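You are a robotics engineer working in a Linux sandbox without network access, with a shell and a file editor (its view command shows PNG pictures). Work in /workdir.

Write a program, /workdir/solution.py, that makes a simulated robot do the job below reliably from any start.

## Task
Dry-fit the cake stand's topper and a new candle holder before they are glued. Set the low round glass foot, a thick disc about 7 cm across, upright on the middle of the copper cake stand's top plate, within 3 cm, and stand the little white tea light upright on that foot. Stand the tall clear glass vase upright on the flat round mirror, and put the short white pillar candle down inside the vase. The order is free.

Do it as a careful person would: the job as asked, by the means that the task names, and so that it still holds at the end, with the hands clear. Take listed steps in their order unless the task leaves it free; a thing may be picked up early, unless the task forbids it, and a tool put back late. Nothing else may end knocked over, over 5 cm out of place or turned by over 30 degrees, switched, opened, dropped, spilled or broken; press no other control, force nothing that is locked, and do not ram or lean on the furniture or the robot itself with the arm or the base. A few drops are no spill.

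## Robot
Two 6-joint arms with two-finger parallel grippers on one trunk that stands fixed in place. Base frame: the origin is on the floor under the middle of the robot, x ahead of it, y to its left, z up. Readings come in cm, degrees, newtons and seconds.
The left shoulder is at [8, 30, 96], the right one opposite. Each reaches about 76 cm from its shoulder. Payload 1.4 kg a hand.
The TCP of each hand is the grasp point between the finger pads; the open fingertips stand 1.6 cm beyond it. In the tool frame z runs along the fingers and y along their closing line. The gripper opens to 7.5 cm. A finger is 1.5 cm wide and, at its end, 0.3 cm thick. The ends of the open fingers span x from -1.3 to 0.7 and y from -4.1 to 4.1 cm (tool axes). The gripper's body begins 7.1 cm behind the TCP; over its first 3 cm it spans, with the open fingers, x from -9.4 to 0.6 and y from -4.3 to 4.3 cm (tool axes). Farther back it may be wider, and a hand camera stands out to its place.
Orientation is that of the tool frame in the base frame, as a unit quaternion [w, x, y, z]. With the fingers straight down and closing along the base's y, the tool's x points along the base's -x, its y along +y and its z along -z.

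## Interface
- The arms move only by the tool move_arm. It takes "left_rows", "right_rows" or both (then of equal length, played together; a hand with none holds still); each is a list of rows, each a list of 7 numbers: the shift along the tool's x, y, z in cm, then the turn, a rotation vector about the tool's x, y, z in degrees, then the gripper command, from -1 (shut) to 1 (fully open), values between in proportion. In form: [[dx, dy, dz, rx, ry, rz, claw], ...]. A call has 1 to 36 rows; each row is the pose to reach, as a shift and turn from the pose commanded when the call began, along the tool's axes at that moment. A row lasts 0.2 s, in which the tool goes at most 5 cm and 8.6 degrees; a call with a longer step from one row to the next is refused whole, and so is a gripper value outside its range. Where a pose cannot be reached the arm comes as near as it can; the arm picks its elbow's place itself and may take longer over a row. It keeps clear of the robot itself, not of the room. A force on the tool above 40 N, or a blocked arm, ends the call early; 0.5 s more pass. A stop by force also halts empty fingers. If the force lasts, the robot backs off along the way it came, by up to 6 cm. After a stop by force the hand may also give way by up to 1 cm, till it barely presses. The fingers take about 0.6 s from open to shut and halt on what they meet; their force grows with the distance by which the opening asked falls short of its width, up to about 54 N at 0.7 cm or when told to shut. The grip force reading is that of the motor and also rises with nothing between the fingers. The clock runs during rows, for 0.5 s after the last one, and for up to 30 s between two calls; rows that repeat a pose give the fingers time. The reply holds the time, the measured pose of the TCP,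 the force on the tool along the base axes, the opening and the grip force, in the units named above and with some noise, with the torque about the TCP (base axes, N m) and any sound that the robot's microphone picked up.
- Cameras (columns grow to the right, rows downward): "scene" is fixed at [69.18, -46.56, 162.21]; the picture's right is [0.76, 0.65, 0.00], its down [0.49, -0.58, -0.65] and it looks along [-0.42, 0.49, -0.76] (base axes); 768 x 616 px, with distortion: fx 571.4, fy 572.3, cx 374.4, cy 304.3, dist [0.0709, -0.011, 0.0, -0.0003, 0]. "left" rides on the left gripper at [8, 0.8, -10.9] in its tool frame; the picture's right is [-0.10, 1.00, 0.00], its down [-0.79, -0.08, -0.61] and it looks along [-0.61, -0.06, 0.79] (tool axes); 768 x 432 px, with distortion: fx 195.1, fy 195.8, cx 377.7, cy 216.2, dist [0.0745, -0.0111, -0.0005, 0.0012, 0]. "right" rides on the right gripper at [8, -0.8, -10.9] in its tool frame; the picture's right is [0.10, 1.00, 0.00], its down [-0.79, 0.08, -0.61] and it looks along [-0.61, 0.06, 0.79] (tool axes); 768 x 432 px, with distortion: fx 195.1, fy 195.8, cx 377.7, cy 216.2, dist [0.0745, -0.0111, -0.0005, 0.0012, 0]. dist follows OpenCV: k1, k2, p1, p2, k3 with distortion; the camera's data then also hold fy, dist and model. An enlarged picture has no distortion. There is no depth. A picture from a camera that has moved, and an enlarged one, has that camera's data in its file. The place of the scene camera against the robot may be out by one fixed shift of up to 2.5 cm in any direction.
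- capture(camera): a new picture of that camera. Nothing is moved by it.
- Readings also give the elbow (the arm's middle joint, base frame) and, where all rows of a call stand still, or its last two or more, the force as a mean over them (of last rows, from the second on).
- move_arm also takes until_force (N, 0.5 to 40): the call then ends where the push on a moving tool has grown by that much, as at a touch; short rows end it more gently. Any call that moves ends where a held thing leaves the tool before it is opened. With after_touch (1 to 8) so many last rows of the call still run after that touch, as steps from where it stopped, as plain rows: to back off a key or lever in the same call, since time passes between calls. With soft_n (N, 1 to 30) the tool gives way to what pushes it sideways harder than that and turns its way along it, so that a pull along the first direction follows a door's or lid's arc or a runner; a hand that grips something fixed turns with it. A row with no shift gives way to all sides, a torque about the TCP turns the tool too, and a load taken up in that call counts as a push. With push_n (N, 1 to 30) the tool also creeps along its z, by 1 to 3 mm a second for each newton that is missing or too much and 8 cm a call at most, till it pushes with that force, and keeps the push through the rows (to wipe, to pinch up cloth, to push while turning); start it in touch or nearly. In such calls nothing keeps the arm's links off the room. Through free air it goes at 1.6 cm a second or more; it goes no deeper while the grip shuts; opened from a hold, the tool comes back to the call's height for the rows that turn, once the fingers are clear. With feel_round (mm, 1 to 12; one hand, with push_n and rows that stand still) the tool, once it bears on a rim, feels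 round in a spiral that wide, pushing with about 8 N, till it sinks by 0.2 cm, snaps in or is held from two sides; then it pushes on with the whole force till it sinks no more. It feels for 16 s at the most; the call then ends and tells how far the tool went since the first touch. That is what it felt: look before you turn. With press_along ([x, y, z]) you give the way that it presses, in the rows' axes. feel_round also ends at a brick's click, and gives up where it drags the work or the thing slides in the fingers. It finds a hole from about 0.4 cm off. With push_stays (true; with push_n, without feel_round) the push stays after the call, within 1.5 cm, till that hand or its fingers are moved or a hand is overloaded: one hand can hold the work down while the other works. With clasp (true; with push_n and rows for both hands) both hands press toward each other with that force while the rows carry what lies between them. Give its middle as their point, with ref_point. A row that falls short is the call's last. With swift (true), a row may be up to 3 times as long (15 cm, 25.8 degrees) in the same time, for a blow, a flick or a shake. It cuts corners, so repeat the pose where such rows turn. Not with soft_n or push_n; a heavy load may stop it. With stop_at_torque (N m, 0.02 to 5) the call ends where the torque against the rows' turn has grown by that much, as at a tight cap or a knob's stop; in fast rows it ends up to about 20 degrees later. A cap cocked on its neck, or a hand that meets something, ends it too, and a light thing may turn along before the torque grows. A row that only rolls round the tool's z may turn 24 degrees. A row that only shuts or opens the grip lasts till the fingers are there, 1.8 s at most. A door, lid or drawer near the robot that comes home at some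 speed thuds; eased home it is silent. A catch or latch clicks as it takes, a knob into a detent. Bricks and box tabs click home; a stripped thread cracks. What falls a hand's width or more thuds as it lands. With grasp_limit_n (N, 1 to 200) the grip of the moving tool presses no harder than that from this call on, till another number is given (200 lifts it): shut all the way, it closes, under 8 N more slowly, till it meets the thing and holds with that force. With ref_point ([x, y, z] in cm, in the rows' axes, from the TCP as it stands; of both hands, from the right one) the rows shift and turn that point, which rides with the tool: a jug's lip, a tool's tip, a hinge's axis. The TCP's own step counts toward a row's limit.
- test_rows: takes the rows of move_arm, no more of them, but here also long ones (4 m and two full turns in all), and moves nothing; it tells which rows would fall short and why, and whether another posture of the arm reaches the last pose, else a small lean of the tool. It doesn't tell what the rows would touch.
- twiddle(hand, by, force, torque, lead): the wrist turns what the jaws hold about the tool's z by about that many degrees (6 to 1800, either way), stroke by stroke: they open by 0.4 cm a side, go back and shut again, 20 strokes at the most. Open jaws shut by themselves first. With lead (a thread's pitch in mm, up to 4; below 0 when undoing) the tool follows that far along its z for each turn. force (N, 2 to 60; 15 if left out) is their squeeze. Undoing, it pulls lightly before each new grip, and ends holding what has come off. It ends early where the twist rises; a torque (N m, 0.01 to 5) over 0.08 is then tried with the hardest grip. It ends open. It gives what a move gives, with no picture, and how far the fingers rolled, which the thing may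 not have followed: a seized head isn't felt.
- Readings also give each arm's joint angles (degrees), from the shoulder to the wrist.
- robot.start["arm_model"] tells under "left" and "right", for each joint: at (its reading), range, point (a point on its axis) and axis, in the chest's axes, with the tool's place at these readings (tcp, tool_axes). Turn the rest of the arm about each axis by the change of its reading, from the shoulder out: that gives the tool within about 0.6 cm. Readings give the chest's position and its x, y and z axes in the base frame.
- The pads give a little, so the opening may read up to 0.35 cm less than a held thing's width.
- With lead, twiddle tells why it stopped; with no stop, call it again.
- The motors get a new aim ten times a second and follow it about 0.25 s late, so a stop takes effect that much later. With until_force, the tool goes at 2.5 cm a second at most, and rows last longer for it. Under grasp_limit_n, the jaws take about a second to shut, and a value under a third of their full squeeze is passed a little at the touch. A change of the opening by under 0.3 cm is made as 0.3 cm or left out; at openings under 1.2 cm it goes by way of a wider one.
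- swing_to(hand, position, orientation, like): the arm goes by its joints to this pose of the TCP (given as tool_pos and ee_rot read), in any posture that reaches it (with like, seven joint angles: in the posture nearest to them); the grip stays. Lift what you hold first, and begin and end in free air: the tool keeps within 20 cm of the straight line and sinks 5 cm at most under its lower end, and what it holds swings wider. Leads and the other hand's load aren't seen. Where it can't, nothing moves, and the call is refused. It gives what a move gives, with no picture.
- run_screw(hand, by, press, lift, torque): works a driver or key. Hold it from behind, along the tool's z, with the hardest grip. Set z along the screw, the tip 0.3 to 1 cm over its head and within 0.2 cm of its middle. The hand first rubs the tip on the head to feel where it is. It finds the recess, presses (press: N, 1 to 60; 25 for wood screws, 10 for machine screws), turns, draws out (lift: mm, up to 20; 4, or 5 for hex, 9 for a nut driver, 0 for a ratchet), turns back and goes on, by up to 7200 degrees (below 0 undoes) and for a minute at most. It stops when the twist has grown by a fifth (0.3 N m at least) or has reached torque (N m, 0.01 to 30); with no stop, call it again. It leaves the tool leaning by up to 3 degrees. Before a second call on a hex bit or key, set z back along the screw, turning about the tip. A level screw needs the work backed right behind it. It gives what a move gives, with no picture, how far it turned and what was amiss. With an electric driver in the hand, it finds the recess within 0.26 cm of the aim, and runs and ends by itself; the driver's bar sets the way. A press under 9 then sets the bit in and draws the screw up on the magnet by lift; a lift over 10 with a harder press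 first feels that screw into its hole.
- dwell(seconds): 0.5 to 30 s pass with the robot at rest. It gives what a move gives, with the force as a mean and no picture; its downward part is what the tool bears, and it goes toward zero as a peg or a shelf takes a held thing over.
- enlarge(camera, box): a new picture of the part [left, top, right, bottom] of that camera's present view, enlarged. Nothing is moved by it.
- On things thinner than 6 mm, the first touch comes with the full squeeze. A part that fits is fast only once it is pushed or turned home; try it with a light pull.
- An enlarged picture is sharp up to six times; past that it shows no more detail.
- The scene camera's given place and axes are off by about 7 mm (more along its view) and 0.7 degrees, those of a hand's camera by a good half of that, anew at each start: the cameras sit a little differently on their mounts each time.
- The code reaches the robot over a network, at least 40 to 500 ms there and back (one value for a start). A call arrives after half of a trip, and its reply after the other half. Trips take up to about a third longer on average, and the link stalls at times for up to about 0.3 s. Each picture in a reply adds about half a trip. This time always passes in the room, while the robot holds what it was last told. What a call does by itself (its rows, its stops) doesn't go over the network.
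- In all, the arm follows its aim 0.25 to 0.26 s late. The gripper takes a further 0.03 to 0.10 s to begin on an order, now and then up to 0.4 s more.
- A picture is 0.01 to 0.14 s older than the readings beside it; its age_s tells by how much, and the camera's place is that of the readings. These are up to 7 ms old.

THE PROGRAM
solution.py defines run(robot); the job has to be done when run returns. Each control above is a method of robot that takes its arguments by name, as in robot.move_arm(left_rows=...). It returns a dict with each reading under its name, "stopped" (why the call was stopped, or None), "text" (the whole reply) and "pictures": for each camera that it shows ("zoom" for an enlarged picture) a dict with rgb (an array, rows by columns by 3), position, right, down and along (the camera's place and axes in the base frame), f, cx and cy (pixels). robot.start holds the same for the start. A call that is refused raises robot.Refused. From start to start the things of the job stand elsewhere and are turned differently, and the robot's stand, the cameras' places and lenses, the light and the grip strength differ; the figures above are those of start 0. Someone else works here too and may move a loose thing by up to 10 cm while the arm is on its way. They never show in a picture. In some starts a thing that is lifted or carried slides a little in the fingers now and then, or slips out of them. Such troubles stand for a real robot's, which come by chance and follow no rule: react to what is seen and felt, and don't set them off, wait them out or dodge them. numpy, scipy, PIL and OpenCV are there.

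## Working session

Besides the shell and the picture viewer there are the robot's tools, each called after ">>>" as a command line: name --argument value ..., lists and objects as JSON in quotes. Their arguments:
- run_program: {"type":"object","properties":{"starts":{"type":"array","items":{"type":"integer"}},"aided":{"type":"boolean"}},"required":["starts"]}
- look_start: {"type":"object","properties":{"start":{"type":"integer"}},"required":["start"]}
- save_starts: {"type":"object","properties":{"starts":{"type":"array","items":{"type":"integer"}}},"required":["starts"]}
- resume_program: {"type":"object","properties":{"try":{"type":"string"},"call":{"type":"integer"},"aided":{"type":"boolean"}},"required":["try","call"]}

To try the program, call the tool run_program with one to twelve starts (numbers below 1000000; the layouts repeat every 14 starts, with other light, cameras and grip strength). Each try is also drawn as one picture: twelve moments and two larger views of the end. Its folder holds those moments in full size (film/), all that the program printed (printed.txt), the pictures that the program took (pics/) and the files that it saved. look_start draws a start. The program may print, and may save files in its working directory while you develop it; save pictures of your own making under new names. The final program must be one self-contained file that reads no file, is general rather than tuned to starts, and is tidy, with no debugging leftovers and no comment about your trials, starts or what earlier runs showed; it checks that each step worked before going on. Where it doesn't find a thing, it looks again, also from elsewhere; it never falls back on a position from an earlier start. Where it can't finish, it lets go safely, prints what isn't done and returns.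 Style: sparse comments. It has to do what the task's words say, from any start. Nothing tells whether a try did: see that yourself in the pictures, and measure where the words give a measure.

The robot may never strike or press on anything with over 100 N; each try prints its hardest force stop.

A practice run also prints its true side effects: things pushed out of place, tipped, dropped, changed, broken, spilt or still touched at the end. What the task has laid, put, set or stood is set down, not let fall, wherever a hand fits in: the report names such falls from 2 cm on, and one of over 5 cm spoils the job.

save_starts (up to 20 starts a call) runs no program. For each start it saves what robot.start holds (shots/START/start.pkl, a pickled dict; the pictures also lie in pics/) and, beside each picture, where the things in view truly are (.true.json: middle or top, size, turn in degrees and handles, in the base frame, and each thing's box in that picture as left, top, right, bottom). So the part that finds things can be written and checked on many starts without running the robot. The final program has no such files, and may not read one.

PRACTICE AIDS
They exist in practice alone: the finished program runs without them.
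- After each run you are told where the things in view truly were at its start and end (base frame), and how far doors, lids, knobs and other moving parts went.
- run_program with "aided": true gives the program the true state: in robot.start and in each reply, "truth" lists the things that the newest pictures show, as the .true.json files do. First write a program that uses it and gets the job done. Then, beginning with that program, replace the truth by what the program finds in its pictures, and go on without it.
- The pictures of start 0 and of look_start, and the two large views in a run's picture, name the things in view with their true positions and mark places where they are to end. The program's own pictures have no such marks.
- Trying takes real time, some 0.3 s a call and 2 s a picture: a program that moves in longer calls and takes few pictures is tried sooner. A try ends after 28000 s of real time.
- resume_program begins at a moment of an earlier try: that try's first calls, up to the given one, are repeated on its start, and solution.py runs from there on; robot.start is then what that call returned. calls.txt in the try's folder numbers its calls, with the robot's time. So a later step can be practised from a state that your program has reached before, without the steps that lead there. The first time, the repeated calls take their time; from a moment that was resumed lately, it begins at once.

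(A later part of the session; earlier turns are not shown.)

```bash
cd /workdir && cat m/f_plan.py m/j_job.py
```

```text
from e_arm import *
# ---------------------------------------------------------------- choosing how to move a thing

HEADINGS = turn(Z, np.radians(np.arange(0, 360, 10)))
COST = operator.attrgetter("cost")
PATIENCE = 10                       # mishaps after which a thing is left alone


@dataclass
class Grip:
    """How the fingers meet a thing: a point of the tool is brought to a point of the thing."""
    on_tool: tuple
    on_thing: list                  # the choices
    best_pitch: float
    opening: float
    rise: float                     # how far above the grasp the hand comes and goes
    width: tuple = None             # least and most that the fingers read while they hold it
    secure: float = 0.0             # below this reading it has slid to the very tips,
    give: float = np.inf            # and so it has when the reading falls by this much
    force: float = 200
    hover: float = 2.8              # the room under the load
    leg: float = np.inf             # how far it is carried between two checks of the grip
    press: float = 0.0              # how far the fingertips are aimed beyond what they rest on

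    def choices(self):
        """Tool poses in the thing's frame, and what each costs."""
        for point, pitch in itertools.product(self.on_thing, range(-10, 61, 5)):
            yield (shift(point) @ downward(0, np.radians(pitch)) @ shift(np.negative(self.on_tool)),
                   ((pitch - self.best_pitch) / 15) ** 2)


# The vase hovers lower than the fingers reach into it, and goes by legs too short to pull it over.
GRIPS = {
    "vase": Grip((-1.2, 0, -1.2), [(0, 3.95, 17.7), (0, -3.95, 17.7)], 20, 3.4, 5.5, (0.15, 1.2),
                 give=0.045, hover=2.2, leg=4),
    "pillar candle": Grip((-0.2, 0, 1.3), [(0, 0, 7.9)], 25, OPEN, 4.2, (4.9, 6.1)),
    "glass foot": Grip((0.3, 0, 1.6), [(0, 0, 0.1)], 15, OPEN, 4.5, (6.2, 7.3), secure=6.93, press=0.8),
    "tea light": Grip((0, 0, 1.3), [(0, 0, 0.9)], 15, 5.8, 4.5, (3.1, 4.1), force=20),
}
# Fingertips move a thing along x: shut from behind it, or pressed on its top, shut or with one of the open fingers.
FOOT_TOP = [(0.6, 0, 2.45), (1.3, 0, 2.45), (0.7, 1.1, 2.45), (0.7, -1.1, 2.45)]
PUSHES = {
    "glass foot": [Grip((0, 0, 1.6), [(-3, 0, 1.9)], 10, 0, 1.8, press=0.5),
                   *(Grip((0.3, side * 3.9, 1.6), FOOT_TOP, 10, abs(side) * OPEN, 1.8, press=2.2) for side in (0, 1, -1))],
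    "tea light": [Grip((0, 0, 1.6), [(-2.9, 0, 1)], 10, 0, 2.4)],
}
PUSH_LEANS = grid(np.arange(-30, 61, 7.5), np.arange(-60, 61, 10)).reshape(-1, 2)
PUSH_TURNS = (HEADINGS[:, None] @ downward(0, *np.radians(PUSH_LEANS.T))).reshape(-1, 4, 4)
FINGER_SIDES = np.array([[0, 0, -1], [-0.7, 0, -0.7]])


@dataclass
class Move:
    cost: float
    thing: Thing
    arm: Arm = None
    grip: Grip = None
    grasp: np.ndarray = None        # the tool in the thing's frame
    push: np.ndarray = None         # the way, if the thing is only to be pushed along the table


def stance_costs(arm, tools, rise, opening, touched, held=None, least=0.7):
    """What it costs to stand at each tool pose and to rise from it; infinite where the arm can't."""
    joints = arm.solve(shift(np.linspace(0, rise, 3)[:, None] * Z)[:, None] @ tools)
    reserve = np.degrees(arm.slack(joints).min(0))
    able = reserve > 1
    costs = np.full(len(tools), np.inf)
    if able.any():
        joints = joints[:, able]
        body, fingers = arm.bulk(joints, opening)
        gap = np.minimum(arm.room.gaps(body, [held], arm.room.floor(body)).min((0, 2)),
                         arm.room.gaps(fingers, touched, floor=0).min((0, 2)) + 0.5)
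        stretch = (40 - np.degrees(joints[..., 2].min(0))).clip(0)
        cramped = np.where(gap > least, (4 - gap).clip(0) ** 2 + 40 * (0.7 - gap).clip(0), np.inf)
        costs[able] = (cramped + ((8 - reserve[able]).clip(0) / 5) ** 2 + (stretch / 12) ** 2
                       + joints[0, :, 4] ** 2 + 0.5 * joints[0, :, 5] ** 2)
    return costs


def release_poses(support, grip, grasps):
    """Tool poses that let go of a thing on the support, and how far above them the thing clears its top."""
    seated = shift(support.top) @ grasps
    short = np.clip(support.place[2] + support.mouth - seated[..., 2, 3].min(), 0, None)
    return shift(short * Z) @ seated, support.height + grip.hover - support.seat - short


def best_release(arm, thing, support, grasp):
    """The cost of setting the thing on the support with this grasp, and the grasp turned to its best heading."""
    grip, touched = GRIPS[thing.name], [thing, support, arm.room.goals.get(support)]
    costs = stance_costs(arm, *release_poses(support, grip, HEADINGS @ grasp), grip.opening, touched, thing)
    return costs.min(), HEADINGS[costs.argmin()] @ grasp


def best_move(arms, thing):
    grip, best = GRIPS[thing.name], Move(np.inf, thing)
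    for arm, (grasp, cost) in itertools.product(arms, sorted(grip.choices(), key=lambda choice: choice[1])):
        cost += min(len(thing.mishaps), 4) * arm.random.uniform(0, 1.5)
        if cost < best.cost:
            costs = cost + stance_costs(arm, thing.pose @ HEADINGS @ grasp, grip.rise, grip.opening,
                                        [thing, *arm.room.beneath(thing)])
            if costs.min() < best.cost:
                costs += best_release(arm, thing, arm.room.goals[thing], grasp)[0]
            if costs.min() < best.cost:
                best = Move(costs.min(), thing, arm, grip, HEADINGS[costs.argmin()] @ grasp)
    return best


def push_grasps(thing, grip, heading):
    """Tool poses in the thing's frame that push it toward a heading, and what each costs."""
    leans = np.tile(PUSH_LEANS, (len(HEADINGS), 1))
    for point in np.array(grip.on_thing):
        if point[2] == thing.seat:
            level = (PUSH_TURNS[:, 2, 2] < -0.82) & (PUSH_TURNS[:, 2, 1] * grip.on_tool[1] < 0.1)
            awkward = np.where(level, 2 + 2 * norm(point[:2]) ** 2 + grip.opening / 4, np.inf)
        else:
            sides = PUSH_TURNS[:, :3, :3] @ FINGER_SIDES.T
            overhang = np.degrees(np.arctan2(heading[:3, 0] @ sides, Z @ sides)).max(1).clip(0)
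            awkward = np.where(overhang < 62, (overhang / 18) ** 2, np.inf)
        able = awkward < np.inf
        yield (shift(apply(heading, point)) @ PUSH_TURNS[able] @ shift(np.negative(grip.on_tool)),
               awkward[able] + norm((leans[able] - [grip.best_pitch, 0]) / 30) ** 2)


def pushes(arms, thing, heading):
    """The cheapest push toward a heading, for each length that the room and the arms allow."""
    room, best = arms[0].room, {}
    ways = np.arange(0, 13, 3)[:, None] * heading[:3, 0]
    gaps = room.gaps(placed(shift(ways) @ thing.pose, thing.spheres()), [thing], floor=0).min(1)
    ways = ways[np.logical_and.accumulate(gaps >= min(gaps[0], 1))]
    for arm, grip in itertools.product(arms, PUSHES[thing.name] if len(ways) > 1 else []):
        grasps, costs = map(np.concatenate, zip(*push_grasps(thing, grip, heading)))
        costs += thing.mishaps.count((arm, grip)) * arm.random.uniform(6, 12)
        for k, way in enumerate(ways):
            costs += stance_costs(arm, shift(way) @ thing.pose @ grasps, grip.rise, grip.opening,
                                  [thing, *room.beneath(thing)], least=0.1) / (2 if k else 1)
            if costs.min() == np.inf:
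                break
            if k and (k not in best or costs.min() < best[k].cost):
                best[k] = Move(costs.min(), thing, arm, grip, grasps[costs.argmin()], way)
            kept = costs.argsort()[:300]
            grasps, costs = grasps[kept], costs[kept]
    return best.values()


def best_push(arms, thing):
    """How to push a hemmed-in thing to where it can be gripped."""
    start, best = thing.pose, Move(np.inf, thing)
    for move in sorted((move for heading in HEADINGS[::2] for move in pushes(arms, thing, heading)), key=COST):
        if move.cost < best.cost:
            thing.pose = shift(move.push) @ start
            move.cost += best_move(arms, thing).cost
            best = min(best, move, key=COST)
    thing.pose = start
    return best


def next_move(arms, room):
    """The first move of the order that leaves the hands the most room; things are pushed only where no order will do."""
    known = {}

    def cheapest(pushing):
        undone = tuple(room.undone())
        if (undone, pushing) not in known:
            options = []
            for thing in undone:
                support, pose = room.goals[thing], thing.pose
                if not (thing.missing or support.missing or support in undone) and len(thing.mishaps) < PATIENCE:
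                    move = best_move(arms, thing)
                    if pushing and not move.arm and thing.name in PUSHES:
                        move = best_push(arms, thing)
                    thing.pose = shift(support.top)
                    options.append((min(move.cost, 1000) + 0.99 * cheapest(pushing)[0], move))
                    thing.pose = pose
            known[undone, pushing] = min(options, key=lambda option: (not option[1].arm, option[0]), default=(0, None))
        return known[undone, pushing]

    return cheapest(pushing=cheapest(pushing=False)[0] > 500)[1]
from i_eyes import *
# ---------------------------------------------------------------- the job

ATTEMPTS = 16
MOVES = 10
SEARCHES = 5


def above(pose, height):
    return shift(height * Z) @ pose


def holds(arm):
    least, most = arm.grip.width
    return least < arm.read("grip_width") < most and arm.read("grip_force") > 5


def check_grip(arm, thing):
    if not holds(arm):
        raise Trouble(f"the fingers do not hold the {thing.name}")


class Job:
    def __init__(self, robot):
        self.room = Room()
        self.arms = [Arm(robot, hand, self.room) for hand in HANDS]
        self.eyes = Eyes(robot, self.room, self.arms)
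        self.troubles = (Trouble, robot.Refused)
        self.origin = None
        self.searches = 0

    def inspect(self, arm, thing):
        """Looks at a thing, the load and the tall things around; gives a shift of the aim, or None if any was moved."""
        room, eyes = self.room, self.eyes
        wide = eyes.hand_view(arm)
        if arm.load:
            arm.load.pose = arm.pose @ arm.hold
        close = eyes.close_views(arm, wide, thing, arm.load or thing)
        if arm.load:
            measure_hold(arm, close)
        seen = eyes.locate(thing, close[1:] if arm.adrift else close)
        loose = [other for other in (room.vase, room.candle)
                 if other not in (thing, arm.load) and other in room.undone() and not other.missing]
        if not seen and thing.place[2] < TABLE + 2:
            wide, loose = enlarged(arm.robot, arm.hand, wide, thing.box(11), 2), [thing, *loose]
        if loose and eyes.notice_moves(loose, [wide, eyes.scene_view()]):
            return None
        if not (seen or arm.load):
            raise Trouble(f"the {thing.name} is not where it was")
        return shift(aim_error(arm, thing, close))

    def reach_for(self, move):
        """Brings the fingers to a thing; gives its pose as the hand sees it, or None if things were moved."""
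        arm, thing, grip = move.arm, move.thing, move.grip
        arm.grip = grip
        arm.set_fingers(grip.opening)
        arm.travel(above(thing.pose @ move.grasp, grip.rise))
        arm.settle(above(thing.pose @ move.grasp, grip.rise), 0.5)
        nudge = self.inspect(arm, thing)
        if nudge is None:
            return None
        goal = nudge @ thing.pose @ move.grasp
        arm.glide(above(goal, 0.73 * grip.rise))
        arm.settle(above(goal, 0.73 * grip.rise))
        arm.glide(above(goal, -grip.press))
        if not grip.press and norm((arm.pose - goal)[:3, 3]) < 1.7:
            arm.settle(goal, tries=2)
        if norm((arm.pose - goal)[:3, 3]) > 1.1:
            raise Trouble(f"the fingers did not get to the {thing.name}")
        return nudge @ thing.pose

    def take(self, move, pose):
        arm, thing, grip = move.arm, move.thing, move.grip
        hold = inv(arm.pose) @ pose
        arm.set_fingers(0, grip.force)
        check_grip(arm, thing)
        hold[1, 3] = inv(move.grasp)[1, 3]
        for rider, support in self.room.goals.items():
            if support is thing and rider.stands_on(thing):
                rider.pose, rider.missing = None, True
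        arm.load, arm.hold, self.origin = thing, hold, thing.pose
        arm.firm = max(grip.secure, arm.read("grip_width") - grip.give) if len(thing.mishaps) < PATIENCE / 2 else 0
        lifted = above(arm.pose, grip.hover + 0.2)
        arm.glide(lifted)
        arm.settle(lifted, 0.5)
        check_grip(arm, thing)

    def bring(self, arm, support):
        """Carries the load over the support; gives the pose that sets it down and the height of the hand above that."""
        for _ in range(4):
            cost, grasp = best_release(arm, arm.load, support, inv(arm.hold))
            if cost == np.inf:
                break
            over = above(*release_poses(support, arm.grip, grasp))
            arm.travel(over)
            arm.settle(over, 0.5)
            check_grip(arm, arm.load)
            before = arm.hold
            nudge = self.inspect(arm, support)
            if nudge is not None:
                goal, rise = release_poses(support, arm.grip, grasp @ before @ inv(arm.hold))
                return nudge @ goal, rise
        raise Trouble(f"the {arm.load.name} cannot be brought to the {support.name}")

    def lower(self, arm, goal, rise):
        """Lowers the load in stages, and comes up again if it is held up on the way."""
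        arm.glide(above(goal, rise - 1.2))
        arm.settle(above(goal, rise - 1.2))
        for height in sorted({max(0.2, rise - 5.6), 0.2}, reverse=True):
            arm.glide(above(goal, height))
            if arm.pose[2, 3] > goal[2, 3] + height + 1.8:
                arm.glide(above(goal, rise))
                raise Trouble(f"the {arm.load.name} does not go down")
        check_grip(arm, arm.load)

    def set_down(self, arm, goal):
        """Hands the load's weight to what is under it, lets go and lifts the hand."""
        arm.lag, arm.firm = np.zeros(6), 0
        arm.glide(above(goal, -0.5))
        pose = arm.pose
        arm.set_fingers(min(arm.grip.opening, arm.read("grip_width") + 3))
        self.leave(arm, pose)

    def let_down(self, arm):
        """Opens a little in the vase's mouth and feels that the load is gone; fingers that jam there try higher up."""
        for _ in range(4):
            pose = arm.pose
            arm.set_fingers(arm.read("grip_width") + 0.75)
            arm.set_fingers(arm.grip.width[0] - 0.3)
            if not holds(arm):
                return self.leave(arm, pose)
            arm.set_fingers(0)
            arm.glide(above(pose, 0.6))
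            arm.settle(above(pose, 0.6))
        raise Trouble(f"the {arm.load.name} does not leave the fingers")

    def leave(self, arm, pose):
        arm.load.pose = shift((pose @ arm.hold)[:3, 3])
        arm.load, arm.lag = None, np.zeros(6)
        arm.glide(above(pose, arm.grip.rise))

    def deliver(self, arm):
        thing, support = arm.load, self.room.goals[arm.load]
        goal, rise = self.bring(arm, support)
        self.lower(arm, goal, rise)
        if support.mouth:
            self.let_down(arm)
        else:
            self.set_down(arm, goal)
        thing.pose[2, 3] = support.top[2]
        self.check_placed(thing, self.eyes.close_views(arm, self.eyes.hand_view(arm), thing))

    def push(self, move, pose):
        """The harder the fingertips press, the farther they trail their aim."""
        arm, thing, press, start = move.arm, move.thing, move.grip.press, move.thing.place
        thing.pose = shift(move.push) @ thing.pose
        arm.glide(shift(move.push * (1 + 0.7 * press / norm(move.push))) @ pose @ move.grasp, press)
        arm.lag = np.zeros(6)
        arm.withdraw()
        if not self.eyes.locate(thing, self.eyes.close_views(arm, self.eyes.hand_view(arm), thing), 4):
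            raise Trouble(f"the {thing.name} is not seen where it was pushed")
        if norm(thing.place - start) < norm(move.push) / 2:
            thing.mishaps.append((arm, move.grip))
        arm.park()

    def carry_out(self, move):
        for other in self.arms:
            if other is not move.arm:
                other.park()
        pose = self.reach_for(move)
        if pose is not None and move.push is not None:
            self.push(move, pose)
        elif pose is not None:
            self.take(move, pose)
            self.deliver(move.arm)

    def check_placed(self, thing, views):
        support = self.room.goals[thing]
        if not (self.eyes.locate(thing, views) and thing.stands_on(support)):
            raise Trouble(f"the {thing.name} is not seen on the {support.name}")

    def put_away(self, arm):
        """Sets the load down right there while it is low over the table, else where it stood."""
        thing, grip, arm.firm = arm.load, arm.grip, 0
        if arm.carries_low():
            arm.sink(max(0, (arm.pose @ arm.hold)[2, 3] - TABLE))
            goal, level = arm.pose, TABLE
        else:
            arm.withdraw()
            goals, level = self.origin @ HEADINGS @ inv(arm.hold), self.origin[2, 3]
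            goal = goals[stance_costs(arm, goals, grip.rise, grip.opening, [thing], thing).argmin()]
            arm.travel(above(goal, grip.rise))
            arm.settle(above(goal, grip.rise), 0.5)
        self.set_down(arm, goal)
        thing.pose[2, 3] = level

    def recover(self, arm):
        """Brings an arm to rest, with empty fingers; those that could not open are stuck inside something."""
        if arm.read("grip_width") < arm.opening - 0.2:
            arm.set_fingers(max(0, arm.read("grip_width") - 1.2))
        if arm.load and holds(arm):
            self.put_away(arm)
        elif arm.load:
            thing, arm.load = arm.load, None
            thing.pose, thing.missing = shift([*(arm.pose @ arm.hold)[:2, 3], TABLE]), True
        if arm.read("grip_width") > arm.opening + 0.3:
            arm.set_fingers(min(OPEN, arm.read("grip_width") + 2))
        with contextlib.suppress(Trouble):
            arm.withdraw()
        arm.park()
        arm.set_fingers(OPEN)

    def take_stock(self):
        """Finds all things anew, with the arms out of the way."""
        room, eyes = self.room, self.eyes
        if eyes.chart is None:
            return eyes.survey()
        for arm in self.arms:
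            self.recover(arm)
        views = eyes.look_around()
        for thing in room.things:
            lost = thing.missing or thing in room.needed and not (
                eyes.locate(thing, views) or eyes.locate(thing, eyes.scene_close(thing)))
            # Glare can hide the clear foot on the copper plate.
            if lost and not eyes.search(thing, views) and not (thing is room.foot and thing.stands_on(room.stand)):
                thing.missing = True

    def confirm(self):
        """Looks at the finished work with both hands clear of it."""
        for arm in self.arms:
            arm.park()
        for thing in (self.room.vase, self.room.candle, self.room.light):
            self.check_placed(thing, self.eyes.scene_close(thing))

    def advance(self):
        """Makes the next move; tells whether there was one."""
        move = next_move(self.arms, self.room)
        if not move:
            unseen = [thing.name for thing in self.room.needed if thing.missing]
            if unseen and self.searches < SEARCHES:
                self.searches += 1
                raise Trouble("not seen: " + ", ".join(unseen))
            return False
        try:
            if not move.arm:
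                raise Trouble(f"no hand has room to get at the {move.thing.name}")
            self.carry_out(move)
        except self.troubles:
            move.thing.mishaps.append((move.arm, move.grip))
            raise
        return True

    def attempt(self):
        self.take_stock()
        if any(thing.missing for thing in self.room.things):
            self.take_stock()
        for moves in range(MOVES):
            if not self.advance():
                return self.confirm() if moves and not self.room.undone() else None
        raise Trouble("the things do not stay in place")

    def work(self):
        for _ in range(ATTEMPTS):
            try:
                self.attempt()
                break
            except self.troubles as trouble:
                print(trouble)
        for arm in self.arms:
            try:
                self.recover(arm)
            except self.troubles as trouble:
                print(trouble)
        for thing in self.room.undone():
            print(f"not done: the {thing.name} is not seen on the {self.room.goals[thing].name}")


def run(robot):
    Job(robot).work()
```

```bash
cd /workdir && cat m/d_view.py m/g_calib.py m/h_find.py m/i_eyes.py
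```

```text
from c_room import *
# ---------------------------------------------------------------- pictures

MAP_SIZE = (320, 240)


class View:
    """A picture with the pose of its camera, and with what hides parts of it."""

    def __init__(self, picture, pose, cover=(), filled=1):
        self.rgb, self.pose, self.cover, self.filled = picture["rgb"], pose, cover, filled
        self.focal = np.array([picture["f"], picture.get("fy", picture["f"])])
        self.centre = np.array([picture["cx"], picture["cy"]])
        self.dist = np.array(picture.get("dist", np.zeros(5)))
        self.size = np.array(self.rgb.shape[1::-1])
        self.layers = {}

    @property
    def eye(self):
        return self.pose[:3, 3]

    def seen_from(self, other):
        """The same picture with the pose and the cover of another view."""
        self.pose, self.cover, self.layers = other.pose, other.cover, {}
        return self

    def project(self, points):
        local = (points - self.eye) @ self.pose[:3, :3]
        flat = local[..., :2] / local[..., 2:].clip(1e-3)
        if self.dist.any():
            k1, k2, p1, p2, _ = self.dist
            r2 = (flat ** 2).sum(-1, keepdims=True).clip(0, 5)
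            flat = flat * (1 + r2 * (k1 + k2 * r2) + 2 * (flat @ [[p2], [p1]]).clip(-0.1, 0.1)) + r2 * [p2, p1]
        return flat * self.focal + self.centre

    def rays(self, points):
        local = (points - self.eye) @ self.pose[:3, :3]
        return local / norm(local)[..., None]

    def sample(self, image, pixels, outside=0.0):
        flat = pixels.reshape(-1, 2).clip(-9, 30000).astype(np.float32)
        rows = np.pad(flat, ((0, -len(flat) % 1000), (0, 0))).reshape(-1, 1000, 2)
        values = cv2.remap(image, rows, None, cv2.INTER_LINEAR, borderValue=[outside] * 4)
        return values.reshape(-1, *image.shape[2:])[:len(flat)].reshape(pixels.shape[:-1] + image.shape[2:])

    def clear(self):
        """A small map of the picture: 1 where it shows the room, 0 where something covers it."""
        if "clear" not in self.layers:
            pixels = (grid(*(np.linspace(0, 1, n) for n in MAP_SIZE[::-1]))[..., ::-1] * (self.size - 1)).reshape(-1, 1, 2)
            matrix = np.c_[np.r_[np.diag(self.focal), [[0, 0]]], [*self.centre, 1]]
            rays = np.c_[cv2.undistortPoints(pixels, matrix, self.dist)[:, 0], np.ones(len(pixels))]
            rays = rays / norm(rays)[:, None] @ self.pose[:3, :3].T
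            free = np.ones(len(rays), np.float32)
            for *centre, radius in self.cover:
                span = norm(centre - self.eye)
                if span > 1.5 * radius:
                    free[rays @ (centre - self.eye) > np.sqrt(span ** 2 - radius ** 2)] = 0
            self.layers["clear"] = free.reshape(MAP_SIZE[::-1]) * self.filled
        return self.layers["clear"]

    def clearness(self, pixels):
        return self.sample(self.clear(), pixels * (np.array(MAP_SIZE) - 1) / (self.size - 1))

    def shows(self, points):
        return self.clearness(self.project(points)) > 0.9

    def light(self):
        return np.log(self.rgb.astype(np.float32) + 10)

    def edges(self, blur, pixels):
        """At each pixel: the doubled angle of an edge times its saturated strength, then the way it gets greyer."""
        blur = 2 ** (np.round(2 * np.log2(np.clip(blur, 1, 40))) / 2)
        size = tuple(self.size // max(1, int(blur / 2.5)))
        scale = size / self.size
        if blur not in self.layers:
            wide, fine = blur * scale[0], max(1.0, 0.4 * blur * scale[0])
            pair = self.light() @ np.float32([[0.3, -1], [0.4, 0], [0.3, 1]])
            pair = cv2.GaussianBlur(cv2.resize(pair, size, interpolation=cv2.INTER_AREA), (0, 0), fine)
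            gx, gy = (cv2.Sobel(pair, -1, *order, scale=fine / 8) for order in ((1, 0), (0, 1)))
            power = gx ** 2 + gy ** 2 + np.float32([0.008, 0.005]) ** 2
            lines = np.dstack([gx[..., 0] ** 2 - gy[..., 0] ** 2, 2 * gx[..., 0] * gy[..., 0]]) / power[..., :1]
            greyer = np.dstack([gx[..., 1], gy[..., 1]]) / np.sqrt(power[..., 1:])
            field = np.dstack([lines, greyer]) * cv2.resize(self.clear(), size)[..., None]
            field = cv2.GaussianBlur(field, (0, 0), 0.6 * wide) - cv2.blur(field, (int(4 * wide) * 2 + 1,) * 2)
            self.layers[blur] = (100 * field + 128.5).clip(0, 255).astype(np.uint8)
        return (self.sample(self.layers[blur], (pixels + 0.5) * scale - 0.5, 128) - np.float32(128)) / 100

    def support(self, points, steps, outer, leeway):
        """How well the picture bears out short strokes in space, 1 at best, and what share of them it shows.

        A stroke marked as outer has a thing to its left (in the picture) that is greyer than the table.
        """
        pixels = self.project(points)
        stroke = self.project(points + 0.1 * steps) - pixels
        length = norm(stroke) + 1e-9
        tx, ty = stroke[..., 0] / length, stroke[..., 1] / length
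        field = self.edges(leeway * self.focal[0] / np.median(norm(points - self.eye)), pixels)
        fit = field[..., 0] * (ty ** 2 - tx ** 2) - 2 * field[..., 1] * tx * ty
        fit = fit + outer * (field[..., 2] * ty - field[..., 3] * tx)
        length /= length.sum(-1, keepdims=True)
        return (fit * length).sum(-1), (self.clearness(pixels) * length).sum(-1)


def climb(score, spread, leeways, count=300):
    """The parameters near zero with the best score(parameters, leeway), by ever closer random tries."""
    random, best = np.random.default_rng(0), np.zeros(len(spread))
    for leeway in leeways:
        for closer in (1, 0.5, 0.25):
            tries = best + random.normal(0, closer * leeway / leeways[0], (count, len(spread))) * spread
            tries[0] = best
            scores = score(tries, leeway) - 0.003 * ((tries / spread) ** 2).sum(1)
            best = tries[scores.argmax()]
    return best


def enlarged(robot, camera, view, points, zoom=6):
    """One sharp picture of the part of a view that holds the points, stitched from enlargements of at least that zoom."""
    pixels = view.project(points)
    low, high = pixels.min(0).clip(0, view.size), pixels.max(0).clip(0, view.size)
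    if (high - low).min() < 8:
        return view
    counts = np.ceil((high - low) * zoom / view.size).astype(int)
    step = (high - low) / counts
    half = 0.53 * view.size * max(1 / 6, (step / view.size).max())
    tiles = []
    for index in np.ndindex(*counts):
        middle = np.clip(low + (np.array(index) + 0.5) * step, half.clip(0, view.size / 2),
                         (view.size - half).clip(view.size / 2))
        box = np.r_[(middle - half).clip(0), (middle + half).clip(0, view.size)]
        tiles.append(robot.enlarge(camera=camera, box=box.round().astype(int).tolist())["pictures"]["zoom"])
    focal = tiles[0]["f"]
    spans = np.array([(np.array([[0, 0], tile["rgb"].shape[1::-1]]) - [tile["cx"], tile["cy"]]) * focal / tile["f"]
                      for tile in tiles])
    corner = spans[:, 0].min(0)
    size = tuple(np.round(spans[:, 1].max(0) - corner).astype(int))
    total, weight = np.zeros(size[::-1] + (3,), np.float32), np.zeros(size[::-1], np.float32)
    for tile, span in zip(tiles, spans):
        warp = np.c_[np.eye(2) * focal / tile["f"], span[0] - corner]
        inside = ndimage.distance_transform_cdt(np.pad(np.ones(tile["rgb"].shape[:2]), 1))[1:-1, 1:-1]
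        inside = cv2.warpAffine(inside.astype(np.float32), warp, size)
        total += cv2.warpAffine(tile["rgb"], warp, size, borderMode=cv2.BORDER_REPLICATE) * inside[..., None]
        weight += inside
    picture = {"rgb": (total / (weight[..., None] + 1e-6)).round().astype(np.uint8),
               "f": focal, "cx": -corner[0], "cy": -corner[1]}
    return View(picture, view.pose, view.cover, cv2.erode(cv2.resize(weight, MAP_SIZE), None) > 0)
from d_view import *
from f_plan import *
# ---------------------------------------------------------------- where the cameras truly are, by the table's grain

CELL = 0.125
TABLE_CELLS = grid(np.arange(15, 95, CELL), np.arange(-50, 50, CELL), [TABLE])[:, :, 0]
PATCH = 18


def grain(view):
    """The fine pattern of the table top as from above, and where the view shows it sharply enough."""
    span = norm(TABLE_CELLS - view.eye)
    seen = view.shows(TABLE_CELLS) & (span ** 2 / (view.eye[2] - TABLE) < 0.5 * view.focal[0])
    light = view.sample(view.light() @ np.float32([0.15, 0.4, 0.45]), view.project(TABLE_CELLS))
    mask = seen.astype(np.float32)
    fine, coarse = (cv2.GaussianBlur(light * mask, (0, 0), s) / (cv2.GaussianBlur(mask, (0, 0), s) + 1e-6)
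                    for s in (1.3, 5))
    return np.tanh((fine - coarse) * mask / 0.03), seen


def peak_offset(before, top, after):
    return 0.5 * (after - before) / (2 * top - before - after + 1e-9)


def match_grain(chart, view, reach):
    """Pairs of table points: where the view puts a patch of grain, and where the chart has it."""
    pattern, seen = grain(view)
    whole = ndimage.minimum_filter(seen, 2 * PATCH + 1, mode="constant")
    padded, pairs = np.pad(chart, reach), []
    for i, j in np.argwhere(whole[::PATCH, ::PATCH]) * PATCH:
        patch = pattern[i - PATCH:i + PATCH + 1, j - PATCH:j + PATCH + 1]
        fit = cv2.matchTemplate(padded[i - PATCH:i + PATCH + 2 * reach + 1, j - PATCH:j + PATCH + 2 * reach + 1],
                                patch, cv2.TM_CCOEFF_NORMED)
        a, b = np.unravel_index(fit.argmax(), fit.shape)
        if fit[a, b] > 0.45 and 0 < min(a, b) and max(a, b) < 2 * reach:
            moved = [a + peak_offset(*fit[a - 1:a + 2, b]) - reach, b + peak_offset(*fit[a, b - 1:b + 2]) - reach, 0]
            pairs.append([TABLE_CELLS[i, j], TABLE_CELLS[i, j] + CELL * np.array(moved)])
    pairs = np.array(pairs).reshape(-1, 2, 3)
    if len(pairs) < 8:
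        return pairs[:0]
    _, agree = cv2.findHomography(pairs[:, 0, :2], pairs[:, 1, :2], cv2.RANSAC, 0.3, maxIters=5000)
    return pairs[agree.ravel() > 0]


def on_table(pose, rays):
    along = rays @ pose[:3, :3].T
    return pose[:3, 3] + along * (TABLE - pose[2, 3]) / along[:, 2:]


class Shot:
    """A picture from a hand camera, tied to the chart of the table."""
    WANDER = np.radians([0.25, 0.25, 0.3, 0.5, 0.5, 0.5])
    OFFSET = np.radians([1, 1, 1.5, 3, 3, 3])

    def __init__(self, arm):
        self.arm, self.offset = arm, arm.offset
        self.picture = arm.robot.capture(camera=arm.hand)["pictures"][arm.hand]
        self.read = arm.solve(given_pose(self.picture) @ inv(arm.given_mount))
        self.own_parts = placed(inv(arm.pose), np.vstack(arm.bulk(arm.joints)))
        self.rays = self.points = np.zeros((0, 3))

    def camera(self, offset):
        return self.arm.tool(self.read + offset) @ self.arm.mount

    def view(self):
        return View(self.picture, self.camera(self.offset), placed(self.arm.tool(self.read + self.offset), self.own_parts))

    def misses(self, offset, points):
        local = apply(inv(self.camera(offset)), points)
        miss = (local / norm(local)[:, None] - self.rays) / 0.003
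        return (miss / (1 + (miss ** 2).sum(1, keepdims=True) / 4) ** 0.3).ravel()

    def tie(self, chart, reaches, spread):
        """Finds the joint offsets that lay the picture on the chart; tells whether that worked."""
        first = self.offset
        for reach in reaches:
            view = self.view()
            pairs = match_grain(chart, view, reach)
            self.rays, self.points = view.rays(pairs[:, 0]), pairs[:, 1]
            self.offset = least_squares(lambda offset: np.r_[self.misses(offset, self.points),
                                                             (offset - self.arm.usual_offset) / spread],
                                        self.offset, x_scale=0.01).x
        if len(self.points) < 25:
            self.offset = first
        return len(self.points) >= 25


def adjust(given, charted, shots):
    """Fits the scene camera's pose and all the shots' offsets together; the chart was drawn from the pose charted."""
    scene_rays = [apply(inv(charted), shot.points) for shot in shots]
    groups = [[k for k, shot in enumerate(shots) if shot.arm is arm] for arm in dict.fromkeys(shot.arm for shot in shots)]

    def misses(x):
        pose, offsets = given @ twist(x[:6]), x[6:].reshape(-1, 6)
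        parts = [x[:3] / 1.5, x[3:6] / np.radians(0.6)]
        parts += [shot.misses(offset, on_table(pose, rays)) for shot, offset, rays in zip(shots, offsets, scene_rays)]
        for group in groups:
            usual = offsets[group].mean(0)
            parts += [usual / Shot.OFFSET, ((offsets[group] - usual) / Shot.WANDER).ravel()]
        return np.concatenate(parts)

    first = np.concatenate([untwist(inv(given) @ charted)] + [shot.offset for shot in shots])
    x = least_squares(misses, first, x_scale="jac", max_nfev=25).x
    for shot, offset in zip(shots, x[6:].reshape(-1, 6)):
        shot.offset = offset
    for group in groups:
        arm = shots[group[0]].arm
        arm.offset = arm.usual_offset = np.mean([shots[k].offset for k in group], 0)
    return given @ twist(x[:6])


FINGER_EDGE = np.array([[0.7, 1.1, -2.4], [0.7, 0.7, -1.0], [0.7, 0.2, 1.55], [0.7, 0, 1.6], [-0.3, 0, 1.6],
                        [-3.1, 0, -1.3]])


def measure_mount(arm, views):
    """Moves the hand camera's mount until the open fingers lie where the views, all from the given mount, show them."""
    line = resample(FINGER_EDGE, np.linspace(0, 1, 41)) + [0, OPEN / 2, 0]
    lines = np.array([line, line * [1, -1, 1]])
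    points, steps = (lines[:, 1:] + lines[:, :-1]).reshape(-1, 3) / 2, np.diff(lines, axis=1).reshape(-1, 3)

    def score(moves, leeway):
        return np.mean([view.support(points - moves[:, None], steps, 0, leeway)[0] for view in views], 0)

    move = climb(score, np.full(3, 0.4), (0.16, 0.08, 0.04), 600)
    if score(move[None], 0.08)[0] > 0.3:
        arm.mount = shift(move) @ arm.given_mount
from g_calib import *
# ---------------------------------------------------------------- finding things by their outlines

def strokes(outline, poses, eye, count):
    """Short strokes along a thing's outline as seen from the eye, for each of its poses."""
    local = apply(inv(poses), eye[None])[:, 0]
    away, above = norm(local[:, :2])[:, None] + 1e-6, local[:, 2:]
    frames = poses @ turn(Z, np.arctan2(local[:, 1], local[:, 0]))
    points, steps, tints = [], [], []
    for tint, profile in outline:
        r, z = np.array(profile, float).T
        grazing = np.arccos(np.clip((r[:-1] + np.diff(r) / np.diff(z) * (above - z[:-1])) / away, -1, 1))
        angles = np.c_[np.pi * (above < z[0]), grazing.repeat(2, 1), np.pi * (above > z[-1])]
        blend = resample(np.eye(2 * len(r)), np.linspace(0, 1, count * max(2, 2 * len(r) - 1) + 1)).T
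        r, z, angles = r.repeat(2) @ blend, z.repeat(2) @ blend, angles @ blend
        half = np.stack([r * np.cos(angles), r * np.sin(angles), z + 0 * angles], -1)
        line = apply(frames, np.concatenate([half, half[:, -2::-1] * [1, -1, 1]], 1))
        points.append(line[:, :-1])
        steps.append(np.diff(line, axis=1))
        tints.append(np.full(line.shape[1] - 1, tint))
    return np.concatenate(points, 1), np.concatenate(steps, 1), np.concatenate(tints)


def likeness(thing, poses, views, leeway):
    """How well the views bear out the thing at each pose. Glare can blind a view, so the better ones count more."""
    count, leeway = int(np.clip(2.5 / leeway, 4, 16)), max(leeway, thing.rough)
    fit, shown = np.stack([view.support(*strokes(thing.outline, poses, view.eye, count), leeway) for view in views], 1)
    weights = np.linspace(1, 0.4, len(views))[np.argsort(-fit, 0).argsort(0)]
    return (weights * fit).sum(0) / ((weights * shown).sum(0) + 0.3 * np.sqrt(weights.sum(0)))


def sightings(thing, views, places):
    """The best fits of the upright thing on a grid of places, as (likeness, place)."""
    step = norm(places[0, 1] - places[0, 0])
    coarse = np.concatenate([likeness(thing, shift(part), views, 0.6 * step)
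                             for part in np.array_split(places.reshape(-1, 3), places.size // 4000 + 1)])
    coarse = coarse.reshape(places.shape[:2])
    peaks = coarse == ndimage.maximum_filter(coarse, 3)
    for place in places[peaks][np.argsort(-coarse[peaks])[:2 + len(places) // 6]]:
        move = climb(lambda moves, leeway: likeness(thing, shift(place + moves @ [X, Y]), views, leeway),
                     np.full(2, 0.6 * step), (0.25, 0.12), 25)
        place = place + move @ [X, Y]
        yield sum(likeness(thing, shift([place]), views, leeway)[0] for leeway in (0.25, 0.12)) / 2, place


def patch(middle, reach):
    steps = np.linspace(-reach, reach, int(13 + 1.6 * reach))
    return middle + grid(steps, steps, [0])[:, :, 0]


def aim_error(arm, thing, views):
    """How far the hand is off: by its own view of a thing and, if it is adrift, by the scene's view of its load."""
    def score(moves, leeway):
        fit = likeness(thing, shift(moves) @ thing.pose, views[:1], leeway)
        if arm.adrift:
            fit += likeness(arm.load, shift(-moves) @ arm.pose @ arm.hold, views[1:], leeway)
        return fit

    if arm.adrift:
        move = climb(score, np.array([0.6, 0.6, 0.4]), (0.4, 0.2, 0.1), 200)
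    else:
        move = climb(score, np.array([0.3, 0.3, 1e-3 if arm.sure else 0.25]), (0.2, 0.1, 0.05), 80)
    return move * (score(move[None], 0.1)[0] > 0.8 * thing.least)


def measure_hold(arm, views):
    """Finds how the load has slid and turned in the fingers; a low one shows best in the hand's own view, the first."""
    tool = arm.pose
    pinch, side = apply(tool, np.array(arm.grip.on_tool)), tool[:3, 1]
    axes = np.array([np.cross(side, Z), side, Z])

    def poses(moves):
        return shift(pinch + moves[:, :3] @ axes) @ turn(moves[:, 3:] @ axes[:2]) @ shift(-pinch) @ tool @ arm.hold

    def score(moves, leeway):
        return likeness(arm.load, poses(moves), views if arm.load.tall and arm.sure else views[:1], leeway)

    sink, lean = (0.6, 0.07) if arm.load.tall else (0.25, 0.03)
    move = climb(score, np.array([0.25, 0.2, sink, lean / 2, lean]), (0.4, 0.2, 0.1), 200)[None]
    if score(move, 0.15)[0] > 0.6 * arm.load.least:
        arm.hold = inv(tool) @ poses(move)[0]
from h_find import *
# ---------------------------------------------------------------- looking

WORK_BOX = grid([22, 80], [-42, 44], [TABLE, TABLE + 14]).reshape(-1, 3)
WORK_PLACES = grid(np.arange(22, 82, 0.8), np.arange(-42, 50, 0.8), [TABLE])[:, :, 0]
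FINGER_BOX = grid([-3, 3], [-6, 6], [-2.5, 3]).reshape(-1, 3)
OUTLOOKS = {"right": [(5, 36, 107, 22, -30), (35, 40, 105, 22, 0), (30, 44, 106, 28, 60), (55, 44, 106, 28, 50)],
            "left": [(30, 38, 108, 28, 0), (50, 40, 106, 28, -10), (50, 44, 106, 30, -60), (60, 48, 106, 32, -70)]}


class Eyes:
    def __init__(self, robot, room, arms):
        self.robot, self.room, self.arms = robot, room, arms
        self.given = self.pose = given_pose(robot.start["pictures"]["scene"])
        self.chart = None
        self.rounds = 0

    def scene_view(self, points=WORK_BOX, zoom=2.4):
        picture = self.robot.capture(camera="scene")["pictures"]["scene"]
        cover = np.vstack([part for arm in self.arms for part in arm.bulk(arm.joints)])
        return enlarged(self.robot, "scene", View(picture, self.pose, cover), points, zoom)

    def scene_close(self, thing):
        return [self.scene_view(thing.box(2.5), 1)]

    def hand_view(self, arm):
        """A picture from where the arm stands; it also tells the arm where that truly is."""
        shot = Shot(arm)
        arm.sure = shot.tie(self.chart, (40, 10, 4), 2 * Shot.WANDER if arm.load else Shot.WANDER)
        arm.offset = shot.offset
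        return shot.view()

    def close_views(self, arm, wide, *things):
        """The things, enlarged from the hand's view and from the scene camera."""
        points = np.vstack([thing.box(2.5) for thing in things])
        return [enlarged(self.robot, arm.hand, wide, points, 1), self.scene_view(points, 1)]

    def outlooks(self, arm):
        """Poses to look from; after the first round they stray a little."""
        for usual in OUTLOOKS[arm.hand]:
            stray = np.clip(self.rounds - 1, 0, 2) * arm.random.uniform(-1, 1, 5) * [3, 1.5, 0, 2, 10]
            strayed = arm.outlook(*(usual + stray))
            joints = arm.solve(strayed)
            yield strayed if arm.slack(joints) > 0.03 and arm.gaps(joints).min() > 3 else arm.outlook(*usual)

    def survey(self):
        """Lifts the arms one by one, ties all cameras to the table's grain and finds the things."""
        shots, wide = [], []
        self.rounds += 1
        for arm in self.arms:
            arm.set_fingers(0)
            arm.rise()
            arm.set_fingers(OPEN)
            tips = []
            for pose in self.outlooks(arm):
                arm.travel(pose)
                shots.append(Shot(arm))
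                wide.append(enlarged(self.robot, arm.hand, shots[-1].view(), WORK_BOX, 2))
                tips.append(enlarged(self.robot, arm.hand, View(shots[-1].picture, arm.given_mount), FINGER_BOX, 1))
            arm.park()
            measure_mount(arm, tips)
            scene = self.scene_view()
            chart = grain(scene)[0]
            tied = [shot for shot in shots if shot.tie(chart, (56, 10, 4), Shot.OFFSET)]
            if not any(shot.arm is arm for shot in tied):
                raise Trouble(f"the {arm.hand} camera cannot be tied to the table")
            scene.pose = self.pose = adjust(self.given, self.pose, tied)
            views = [scene] + [view.seen_from(shot.view()) for shot, view in zip(shots, wide) if shot in tied]
            self.search(self.room.stand, views)
        self.chart = sum(grain(view)[0] for view in [scene, *views])
        for thing in self.room.things:
            self.search(thing, views)

    def look_around(self):
        """Views of the whole table from above, from other places each time; the arms end parked."""
        views = []
        self.rounds += 1
        for arm in self.arms:
            for pose in self.outlooks(arm):
                arm.travel(pose)
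                view = self.hand_view(arm)
                if arm.sure:
                    views.append(enlarged(self.robot, arm.hand, view, WORK_BOX, 2))
            arm.park()
        return [self.scene_view(), *views]

    def best_sighting(self, thing, views, grids):
        """The likeness and place of the best fit that leaves room for the other things."""
        others = [other for other in self.room.things if not other.missing and other not in self.room.stack_of(thing)]
        found = [sighting for places in grids for sighting in sightings(thing, views, places)]
        free = [(fit, place) for fit, place in found
                if all(norm(place - other.place) > 0.8 * (thing.bulk[0][0] + other.bulk[0][0]) for other in others)]
        return max(free, key=lambda sighting: sighting[0], default=(0, None))

    def search(self, thing, views):
        """Looks for a thing all over the table and on what it belongs on; tells whether it is seen."""
        stack = self.room.stack_of(thing)
        seats = [patch(lower.top, lower.bulk[-1][0]) for lower in stack[:stack.index(thing)] if not lower.missing]
        fit, place = self.best_sighting(thing, views, [WORK_PLACES, *seats])
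        if fit > thing.least:
            thing.pose, thing.missing = shift(place), False
        return fit > thing.least

    def locate(self, thing, views, reach=2.4):
        """Looks for a thing near its last place; tells whether it is seen."""
        fit, place = self.best_sighting(thing, views, [patch(thing.place, reach)])
        if fit > thing.least:
            thing.pose = shift(place)
        return fit > thing.least

    def notice_moves(self, things, views):
        """Follows things that someone has moved across the table; tells whether there were any."""
        moved = False
        for thing in things:
            here = self.best_sighting(thing, views, [patch(thing.place, 1.6)])[0]
            if here < 1.3 * thing.least:
                fit, place = self.best_sighting(thing, views, [patch([*thing.place[:2], TABLE], 12)])
                if fit > max(thing.least, 1.6 * here):
                    thing.pose, moved = shift(place), True
        return moved
```

```bash
cd /workdir && cat dev/rec.py dev/trace.py dev/hard.py tr.sh; ls runs | tail -20; cat t40.py t42.py
```

```text
import pickle, time, traceback
np.set_printoptions(linewidth=200, suppress=True, precision=2)
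class Recorder:
    def __init__(s, robot):
        s.robot = robot; s.start = robot.start; s.Refused = robot.Refused; s.log = [('start', {}, robot.start)]; s.notes = []
    def __getattr__(s, name):
        def call(**kw):
            r = getattr(s.robot, name)(**kw); s.log.append((name, kw, {a:b for a,b in r.items() if a!='pictures'})); return r
        return call
    def note(s, tag, **kw): s.notes.append((len(s.log) - 1, tag, kw))
    def truth(s, n):
        for _, _, r in s.log[::-1]:
            for x in r.get('truth', []):
                if x['name'] == n: return np.array(x.get('centre', x.get('top')))
    def save(s): pickle.dump((s.log, s.notes), open('log.pkl', 'wb'))
TRUE={'cake stand':"cake stand's top plate",'mirror':'round mirror','vase':'glass vase','pillar candle':'short pillar candle','glass foot':'glass foot','tea light':'tea light'}
MID={'cake stand':21.6,'mirror':.3,'vase':9,'pillar candle':4.7,'glass foot':1.22,'tea light':1.8}
REC=None; LINES=[]; HELD=None
def say(*a): LINES.append(f'[{len(REC.log)-1}] '+' '.join(str(x) for x in a))
def tru(thing):
    for _,_,r in REC.log[::-1]:
        for x in r.get('truth',[]):
            if x['name']==TRUE.get(thing.name) and (thing.name!='mirror' or 'top' in x): return np.array(x.get('centre',x.get('top')))-Z*MID[thing.name],x.get('tilt')
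    return None,None
def pack(v):
    if not hasattr(v,'packed'): v.packed=(cv2.imencode('.jpg',v.rgb,[1,95])[1],v.focal,v.centre,v.dist,None if np.isscalar(v.filled) else cv2.imencode('.png',(v.filled>0).astype(np.uint8))[1],v.pose,v.cover)
    return v.packed
def wrap(owner,name,after):
    old=getattr(owner,name) if owner else globals()[name]
    def new(*a,**k):
        pre=getattr(after,'pre',lambda *a,**k:None)(*a,**k); r=old(*a,**k); after(r,pre,*a,**k); return r
    setattr(owner,name,new) if owner else globals().__setitem__(name,new)
def a_sight(r,pre,s,thing,views,grids):
    n=grids[0].shape[0]; say('  sight',thing.name,'n',n,'views',len(views),'fit %.2f'%r[0],r[1],'each',np.array([likeness(thing,shift([r[1]]),[v],.15)[0] for v in views]) if r[1] is not None else '','true',*tru(thing))
    if n<50 and n!=15: REC.note('sight',thing=thing.name,views=[pack(v) for v in views],place=r[1],n=n,truth=tru(thing),fit=r[0])
wrap(Eyes,'best_sighting',a_sight)
def a_close(r,pre,arm,thing,views): say('  aim',thing.name,arm.sure,r)
wrap(None,'aim_error',a_close)
def a_letgo(r,pre,s,arm,*o): say('  LETGO',pre)
def p_letgo(s,arm,*o):
    t=arm.load; su=s.room.goals[t]; a,tilt=tru(t); b=tru(su)[0]
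    return None if a is None or b is None else f'{t.name} off {a-b-su.seat*Z} tilt {tilt}'
a_letgo.pre=p_letgo
wrap(Job,'leave',a_letgo)
def a_hold(r,pre,arm,views):
    P=arm.pose@arm.hold; B=arm.pose@pre; say('  hold',arm.load.name,(P-B)[:3,3],np.array([likeness(arm.load,P[None],[v],.15)[0] for v in views]),'at',P[:3,3],'tilt %.1f'%np.degrees(np.arccos(min(1,P[2,2]))),'true',*tru(arm.load),'w',arm.read('grip_width'))
    REC.note('hold',thing=arm.load.name,views=[pack(v) for v in views],tool=arm.pose,before=pre,after=arm.hold,truth=tru(arm.load))
a_hold.pre=lambda arm,view: arm.hold.copy()
wrap(None,'measure_hold',a_hold)
def a_move(r,pre,arms,room):
    global HELD; HELD=r and r.thing.name
    if r and r.arm: say('MOVE',r.thing.name,r.arm.hand,'cost %.1f'%r.cost,'pitch %.0f'%np.degrees(-np.arcsin(r.grasp[2,0])),'head %.0f'%np.degrees(np.arctan2(-r.grasp[0,1],r.grasp[1,1])),'' if r.push is None else f'SLIDE {r.push} lean {np.degrees(np.arccos(-r.grasp[2,2])):.0f}')
    else: say('MOVE none',r and r.thing.name)
wrap(None,'next_move',a_move)
def a_glide(r,pre,arm,goal,*a,**k): say('   glide err',arm.pose[:3,3]-goal[:3,3],'z %.1f'%goal[2,3],'F',arm.read('wrist_force'))
wrap(Arm,'glide',a_glide)
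def a_settle(r,pre,arm,goal,*a,**k): say('   settle err',arm.pose[:3,3]-goal[:3,3],'rot %.1f'%np.degrees(norm(untwist(inv(goal)@arm.pose)[3:])))
wrap(Arm,'settle',a_settle)
def a_fing(r,pre,arm,*a,**k): say('   fingers',a,arm.read('grip_width'),arm.read('grip_force'),'moved',arm.pose[:3,3]-pre,'THUD' if 'heard' in arm.reply['text'] else '')
a_fing.pre=lambda arm,*a,**k: arm.pose[:3,3]
wrap(Arm,'set_fingers',a_fing)
def a_route(r,pre,arm,goal): g=arm.gaps(resample(r,np.linspace(0,1,40))).min(-1); say('   route',arm.hand,'gaps %.1f %.1f %.1f'%(g[0],g.min(),g[-1]))
wrap(Arm,'route',a_route)
def a_tie(r,pre,s,*a): say('   tie',len(s.points),(s.arm.tool(s.read+s.offset)-s.arm.tool(s.read+pre))[:3,3])
a_tie.pre=lambda s,*a: s.offset
wrap(Shot,'tie',a_tie)
_init=Trouble.__init__
def _tr(s,*a): _init(s,*a); say('TROUBLE',*a,'|',REC.log[-1][2].get('stopped'),REC.log[-1][2].get('time'),*[(n,x.get('centre'),x.get('tilt')) for x in REC.log[-1][2].get('truth',[]) for n in TRUE if x['name']==TRUE[n] and n in str(a)+str(HELD)])
Trouble.__init__=_tr
_run=run
def run(robot):
    global REC
    REC=Recorder(robot); t0=time.process_time()
    try: _run(REC)
    finally:
        open('trace.txt','w').write('\n'.join(LINES)+f'\ncpu {time.process_time()-t0:.0f} rss {__import__("resource").getrusage(0).ru_maxrss//1024}\n')
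        REC.log=[(n,k,{a:b for a,b in r.items() if a!='pictures' or i==0}) for i,(n,k,r) in enumerate(REC.log)]; REC.save()
np.set_printoptions(linewidth=200, suppress=True, precision=1)
TARGETS={42:[(13.5,-1),(24.5,-4),(12,-5.5),(16,1),(21,.8)],45:[(23.5,-3),(16,-.7),(10.5,-8.5),(24.3,-9.6),(13,-3)],38:[(9.5,-7.4),(14,0),(11,-4),(30,-8)]}
def run(robot):
    global best_move
    job=Job(robot); job.take_stock(); room=job.room; foot=room.foot; grips=PUSHES['glass foot']; real=best_move; notes=[]
    send=Arm.send
    def watch(s,*a,**k):
        try: send(s,*a,**k)
        finally:
            notes.extend(l for l in s.reply['text'].split('\n') if 'leant' in l or 'stopped' in l or 'heard' in l)
            for x in s.reply.get('truth',[]):
                if x['name']=='cake stand' and x['tilt']>0: notes.append(f'stand tilt {x["tilt"]}')
    Arm.send=watch
    for th in (room.vase,room.candle):
        for k in range(4):
            try:
                if th in room.undone(): job.carry_out(best_move(job.arms,th))
            except Trouble as t: print('setup',t); job.take_stock()
    def tru(name='glass foot'):
        x=[x for x in robot.capture(camera='scene').get('truth',[]) if x['name']==name]
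        return np.array(x[0]['centre']) if x else np.full(3,np.nan)
    for a in job.arms: a.park()
    S=tru('cake stand'); notes.clear()
    def do(label):
        m=best_push(job.arms,foot)
        if not m.arm: print(label,'none at',(foot.place-room.stand.place)[:2]); return False
        a=tru(); G=m.grasp; w=m.push/norm(m.push); tip=apply(G,np.array(m.grip.on_tool))
        s=f'{label} {m.arm.hand[0]}{"btoo"[[g is m.grip for g in grips].index(True)]} c{m.cost:.0f} from {(a-S)[:2]} by {m.push[:2]} tip {tip@w:.1f},{np.cross(w,tip)[2]:.1f} p{np.degrees(-np.arcsin(G[2,0])):.0f} r{np.degrees(np.arcsin(G[2,1])):.0f} y.w {abs(G[:3,1]@w):.1f}'
        try: job.carry_out(m); t=''
        except Trouble as e: t=str(e); foot.mishaps.append((m.arm,m.grip)); job.recover(m.arm)
        d=tru()-a; print(s,'-> along %.1f/%.0f across %.1f'%(d@w,norm(m.push),np.cross(w,d)[2]),'stand %.1f'%norm(tru('cake stand')-S),t,*sorted(set(notes))); notes.clear()
        if t: job.take_stock()
        return True
    for target in [None]+TARGETS[min(TARGETS,key=lambda x:abs(x-S[0]))]:
        if target:
            T=room.stand.place+[*target,0]; best_move=lambda arms,th: Move(25*norm(th.place-T),th); foot.mishaps.clear()
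            for k in range(3):
                if norm(foot.place-T)<1.7 or not do(' in'): break
            best_move=real
        foot.mishaps.clear()
        for k in range(7):
            if real(job.arms,foot).arm: print('   grippable at',(tru()-S)[:2]); break
            if not do('OUT'): return
#!/bin/bash
# tr.sh run from to
awk -v a=${2:-0} -v b=${3:-9999} '{n=substr($1,2)+0; if(n>=a&&n<=b) print}' /workdir/runs/$1/trace.txt | sed -E 's/ each \[[^]]*\]//; s/ F \[.*//; s/  +/ /g' | grep -v -E "${4:-route|n 5 views}" | cut -c1-165
059_start120
059_start121
059_start122
059_start123
059_start124
060_start119
060_start125
060_start126
060_start127
060_start128
061_start130
061_start131
061_start132
061_start133
061_start134
062_start131
063_start133
063_start134
064_start133
064_start134
import sys
from t36 import *
def cases(n=6):
    rnd=np.random.default_rng(1)
    for i in range(14):
        room,arms=world(i); F=room.foot.place.copy(); k=0
        while k<n:
            a=rnd.uniform(0,6.283); p=F+rnd.uniform(5,8.5)*np.array([np.cos(a),np.sin(a),0]); room.foot.pose=shift(p)
            if room.gaps(placed(room.foot.pose,room.foot.spheres()),[room.foot],floor=0).min()>0.1: k+=1; yield i,room,arms
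def tag(m):
    if not m.arm: return 'XXXX'
    if m.push is None: return m.arm.hand[0].upper()
    return m.arm.hand[0]+'btoo'[[g is m.grip for g in PUSHES['glass foot']].index(True)]+'%.0f'%m.cost
if __name__=='__main__':
  par=int(sys.argv[1]); t=time.time(); n=0
  for j,(i,room,arms) in enumerate(cases(10)):
    if j%2!=par: continue
    m=best_move(arms,room.foot)
    if not m.arm: t0=time.time(); m=best_push(arms,room.foot); print(j,i,(room.foot.place-room.stand.place)[:2].round(1),tag(m),'%.0fs'%(time.time()-t0),flush=True)
from t40 import *
for i,d in ((5,(12.1,-1.9)),(8,(11.5,.7)),(8,(13,-.1)),(13,(12.1,-4.2)),(8,(21.1,.8)),(8,(25,-3)),(7,(25.5,-6))):
    room,arms=world(i); room.foot.pose=shift([*(room.stand.place[:2]+d),76]); t=time.time(); m=best_push(arms,room.foot)
    print(i,d,tag(m),m.push,'%.0fs'%(time.time()-t))
```

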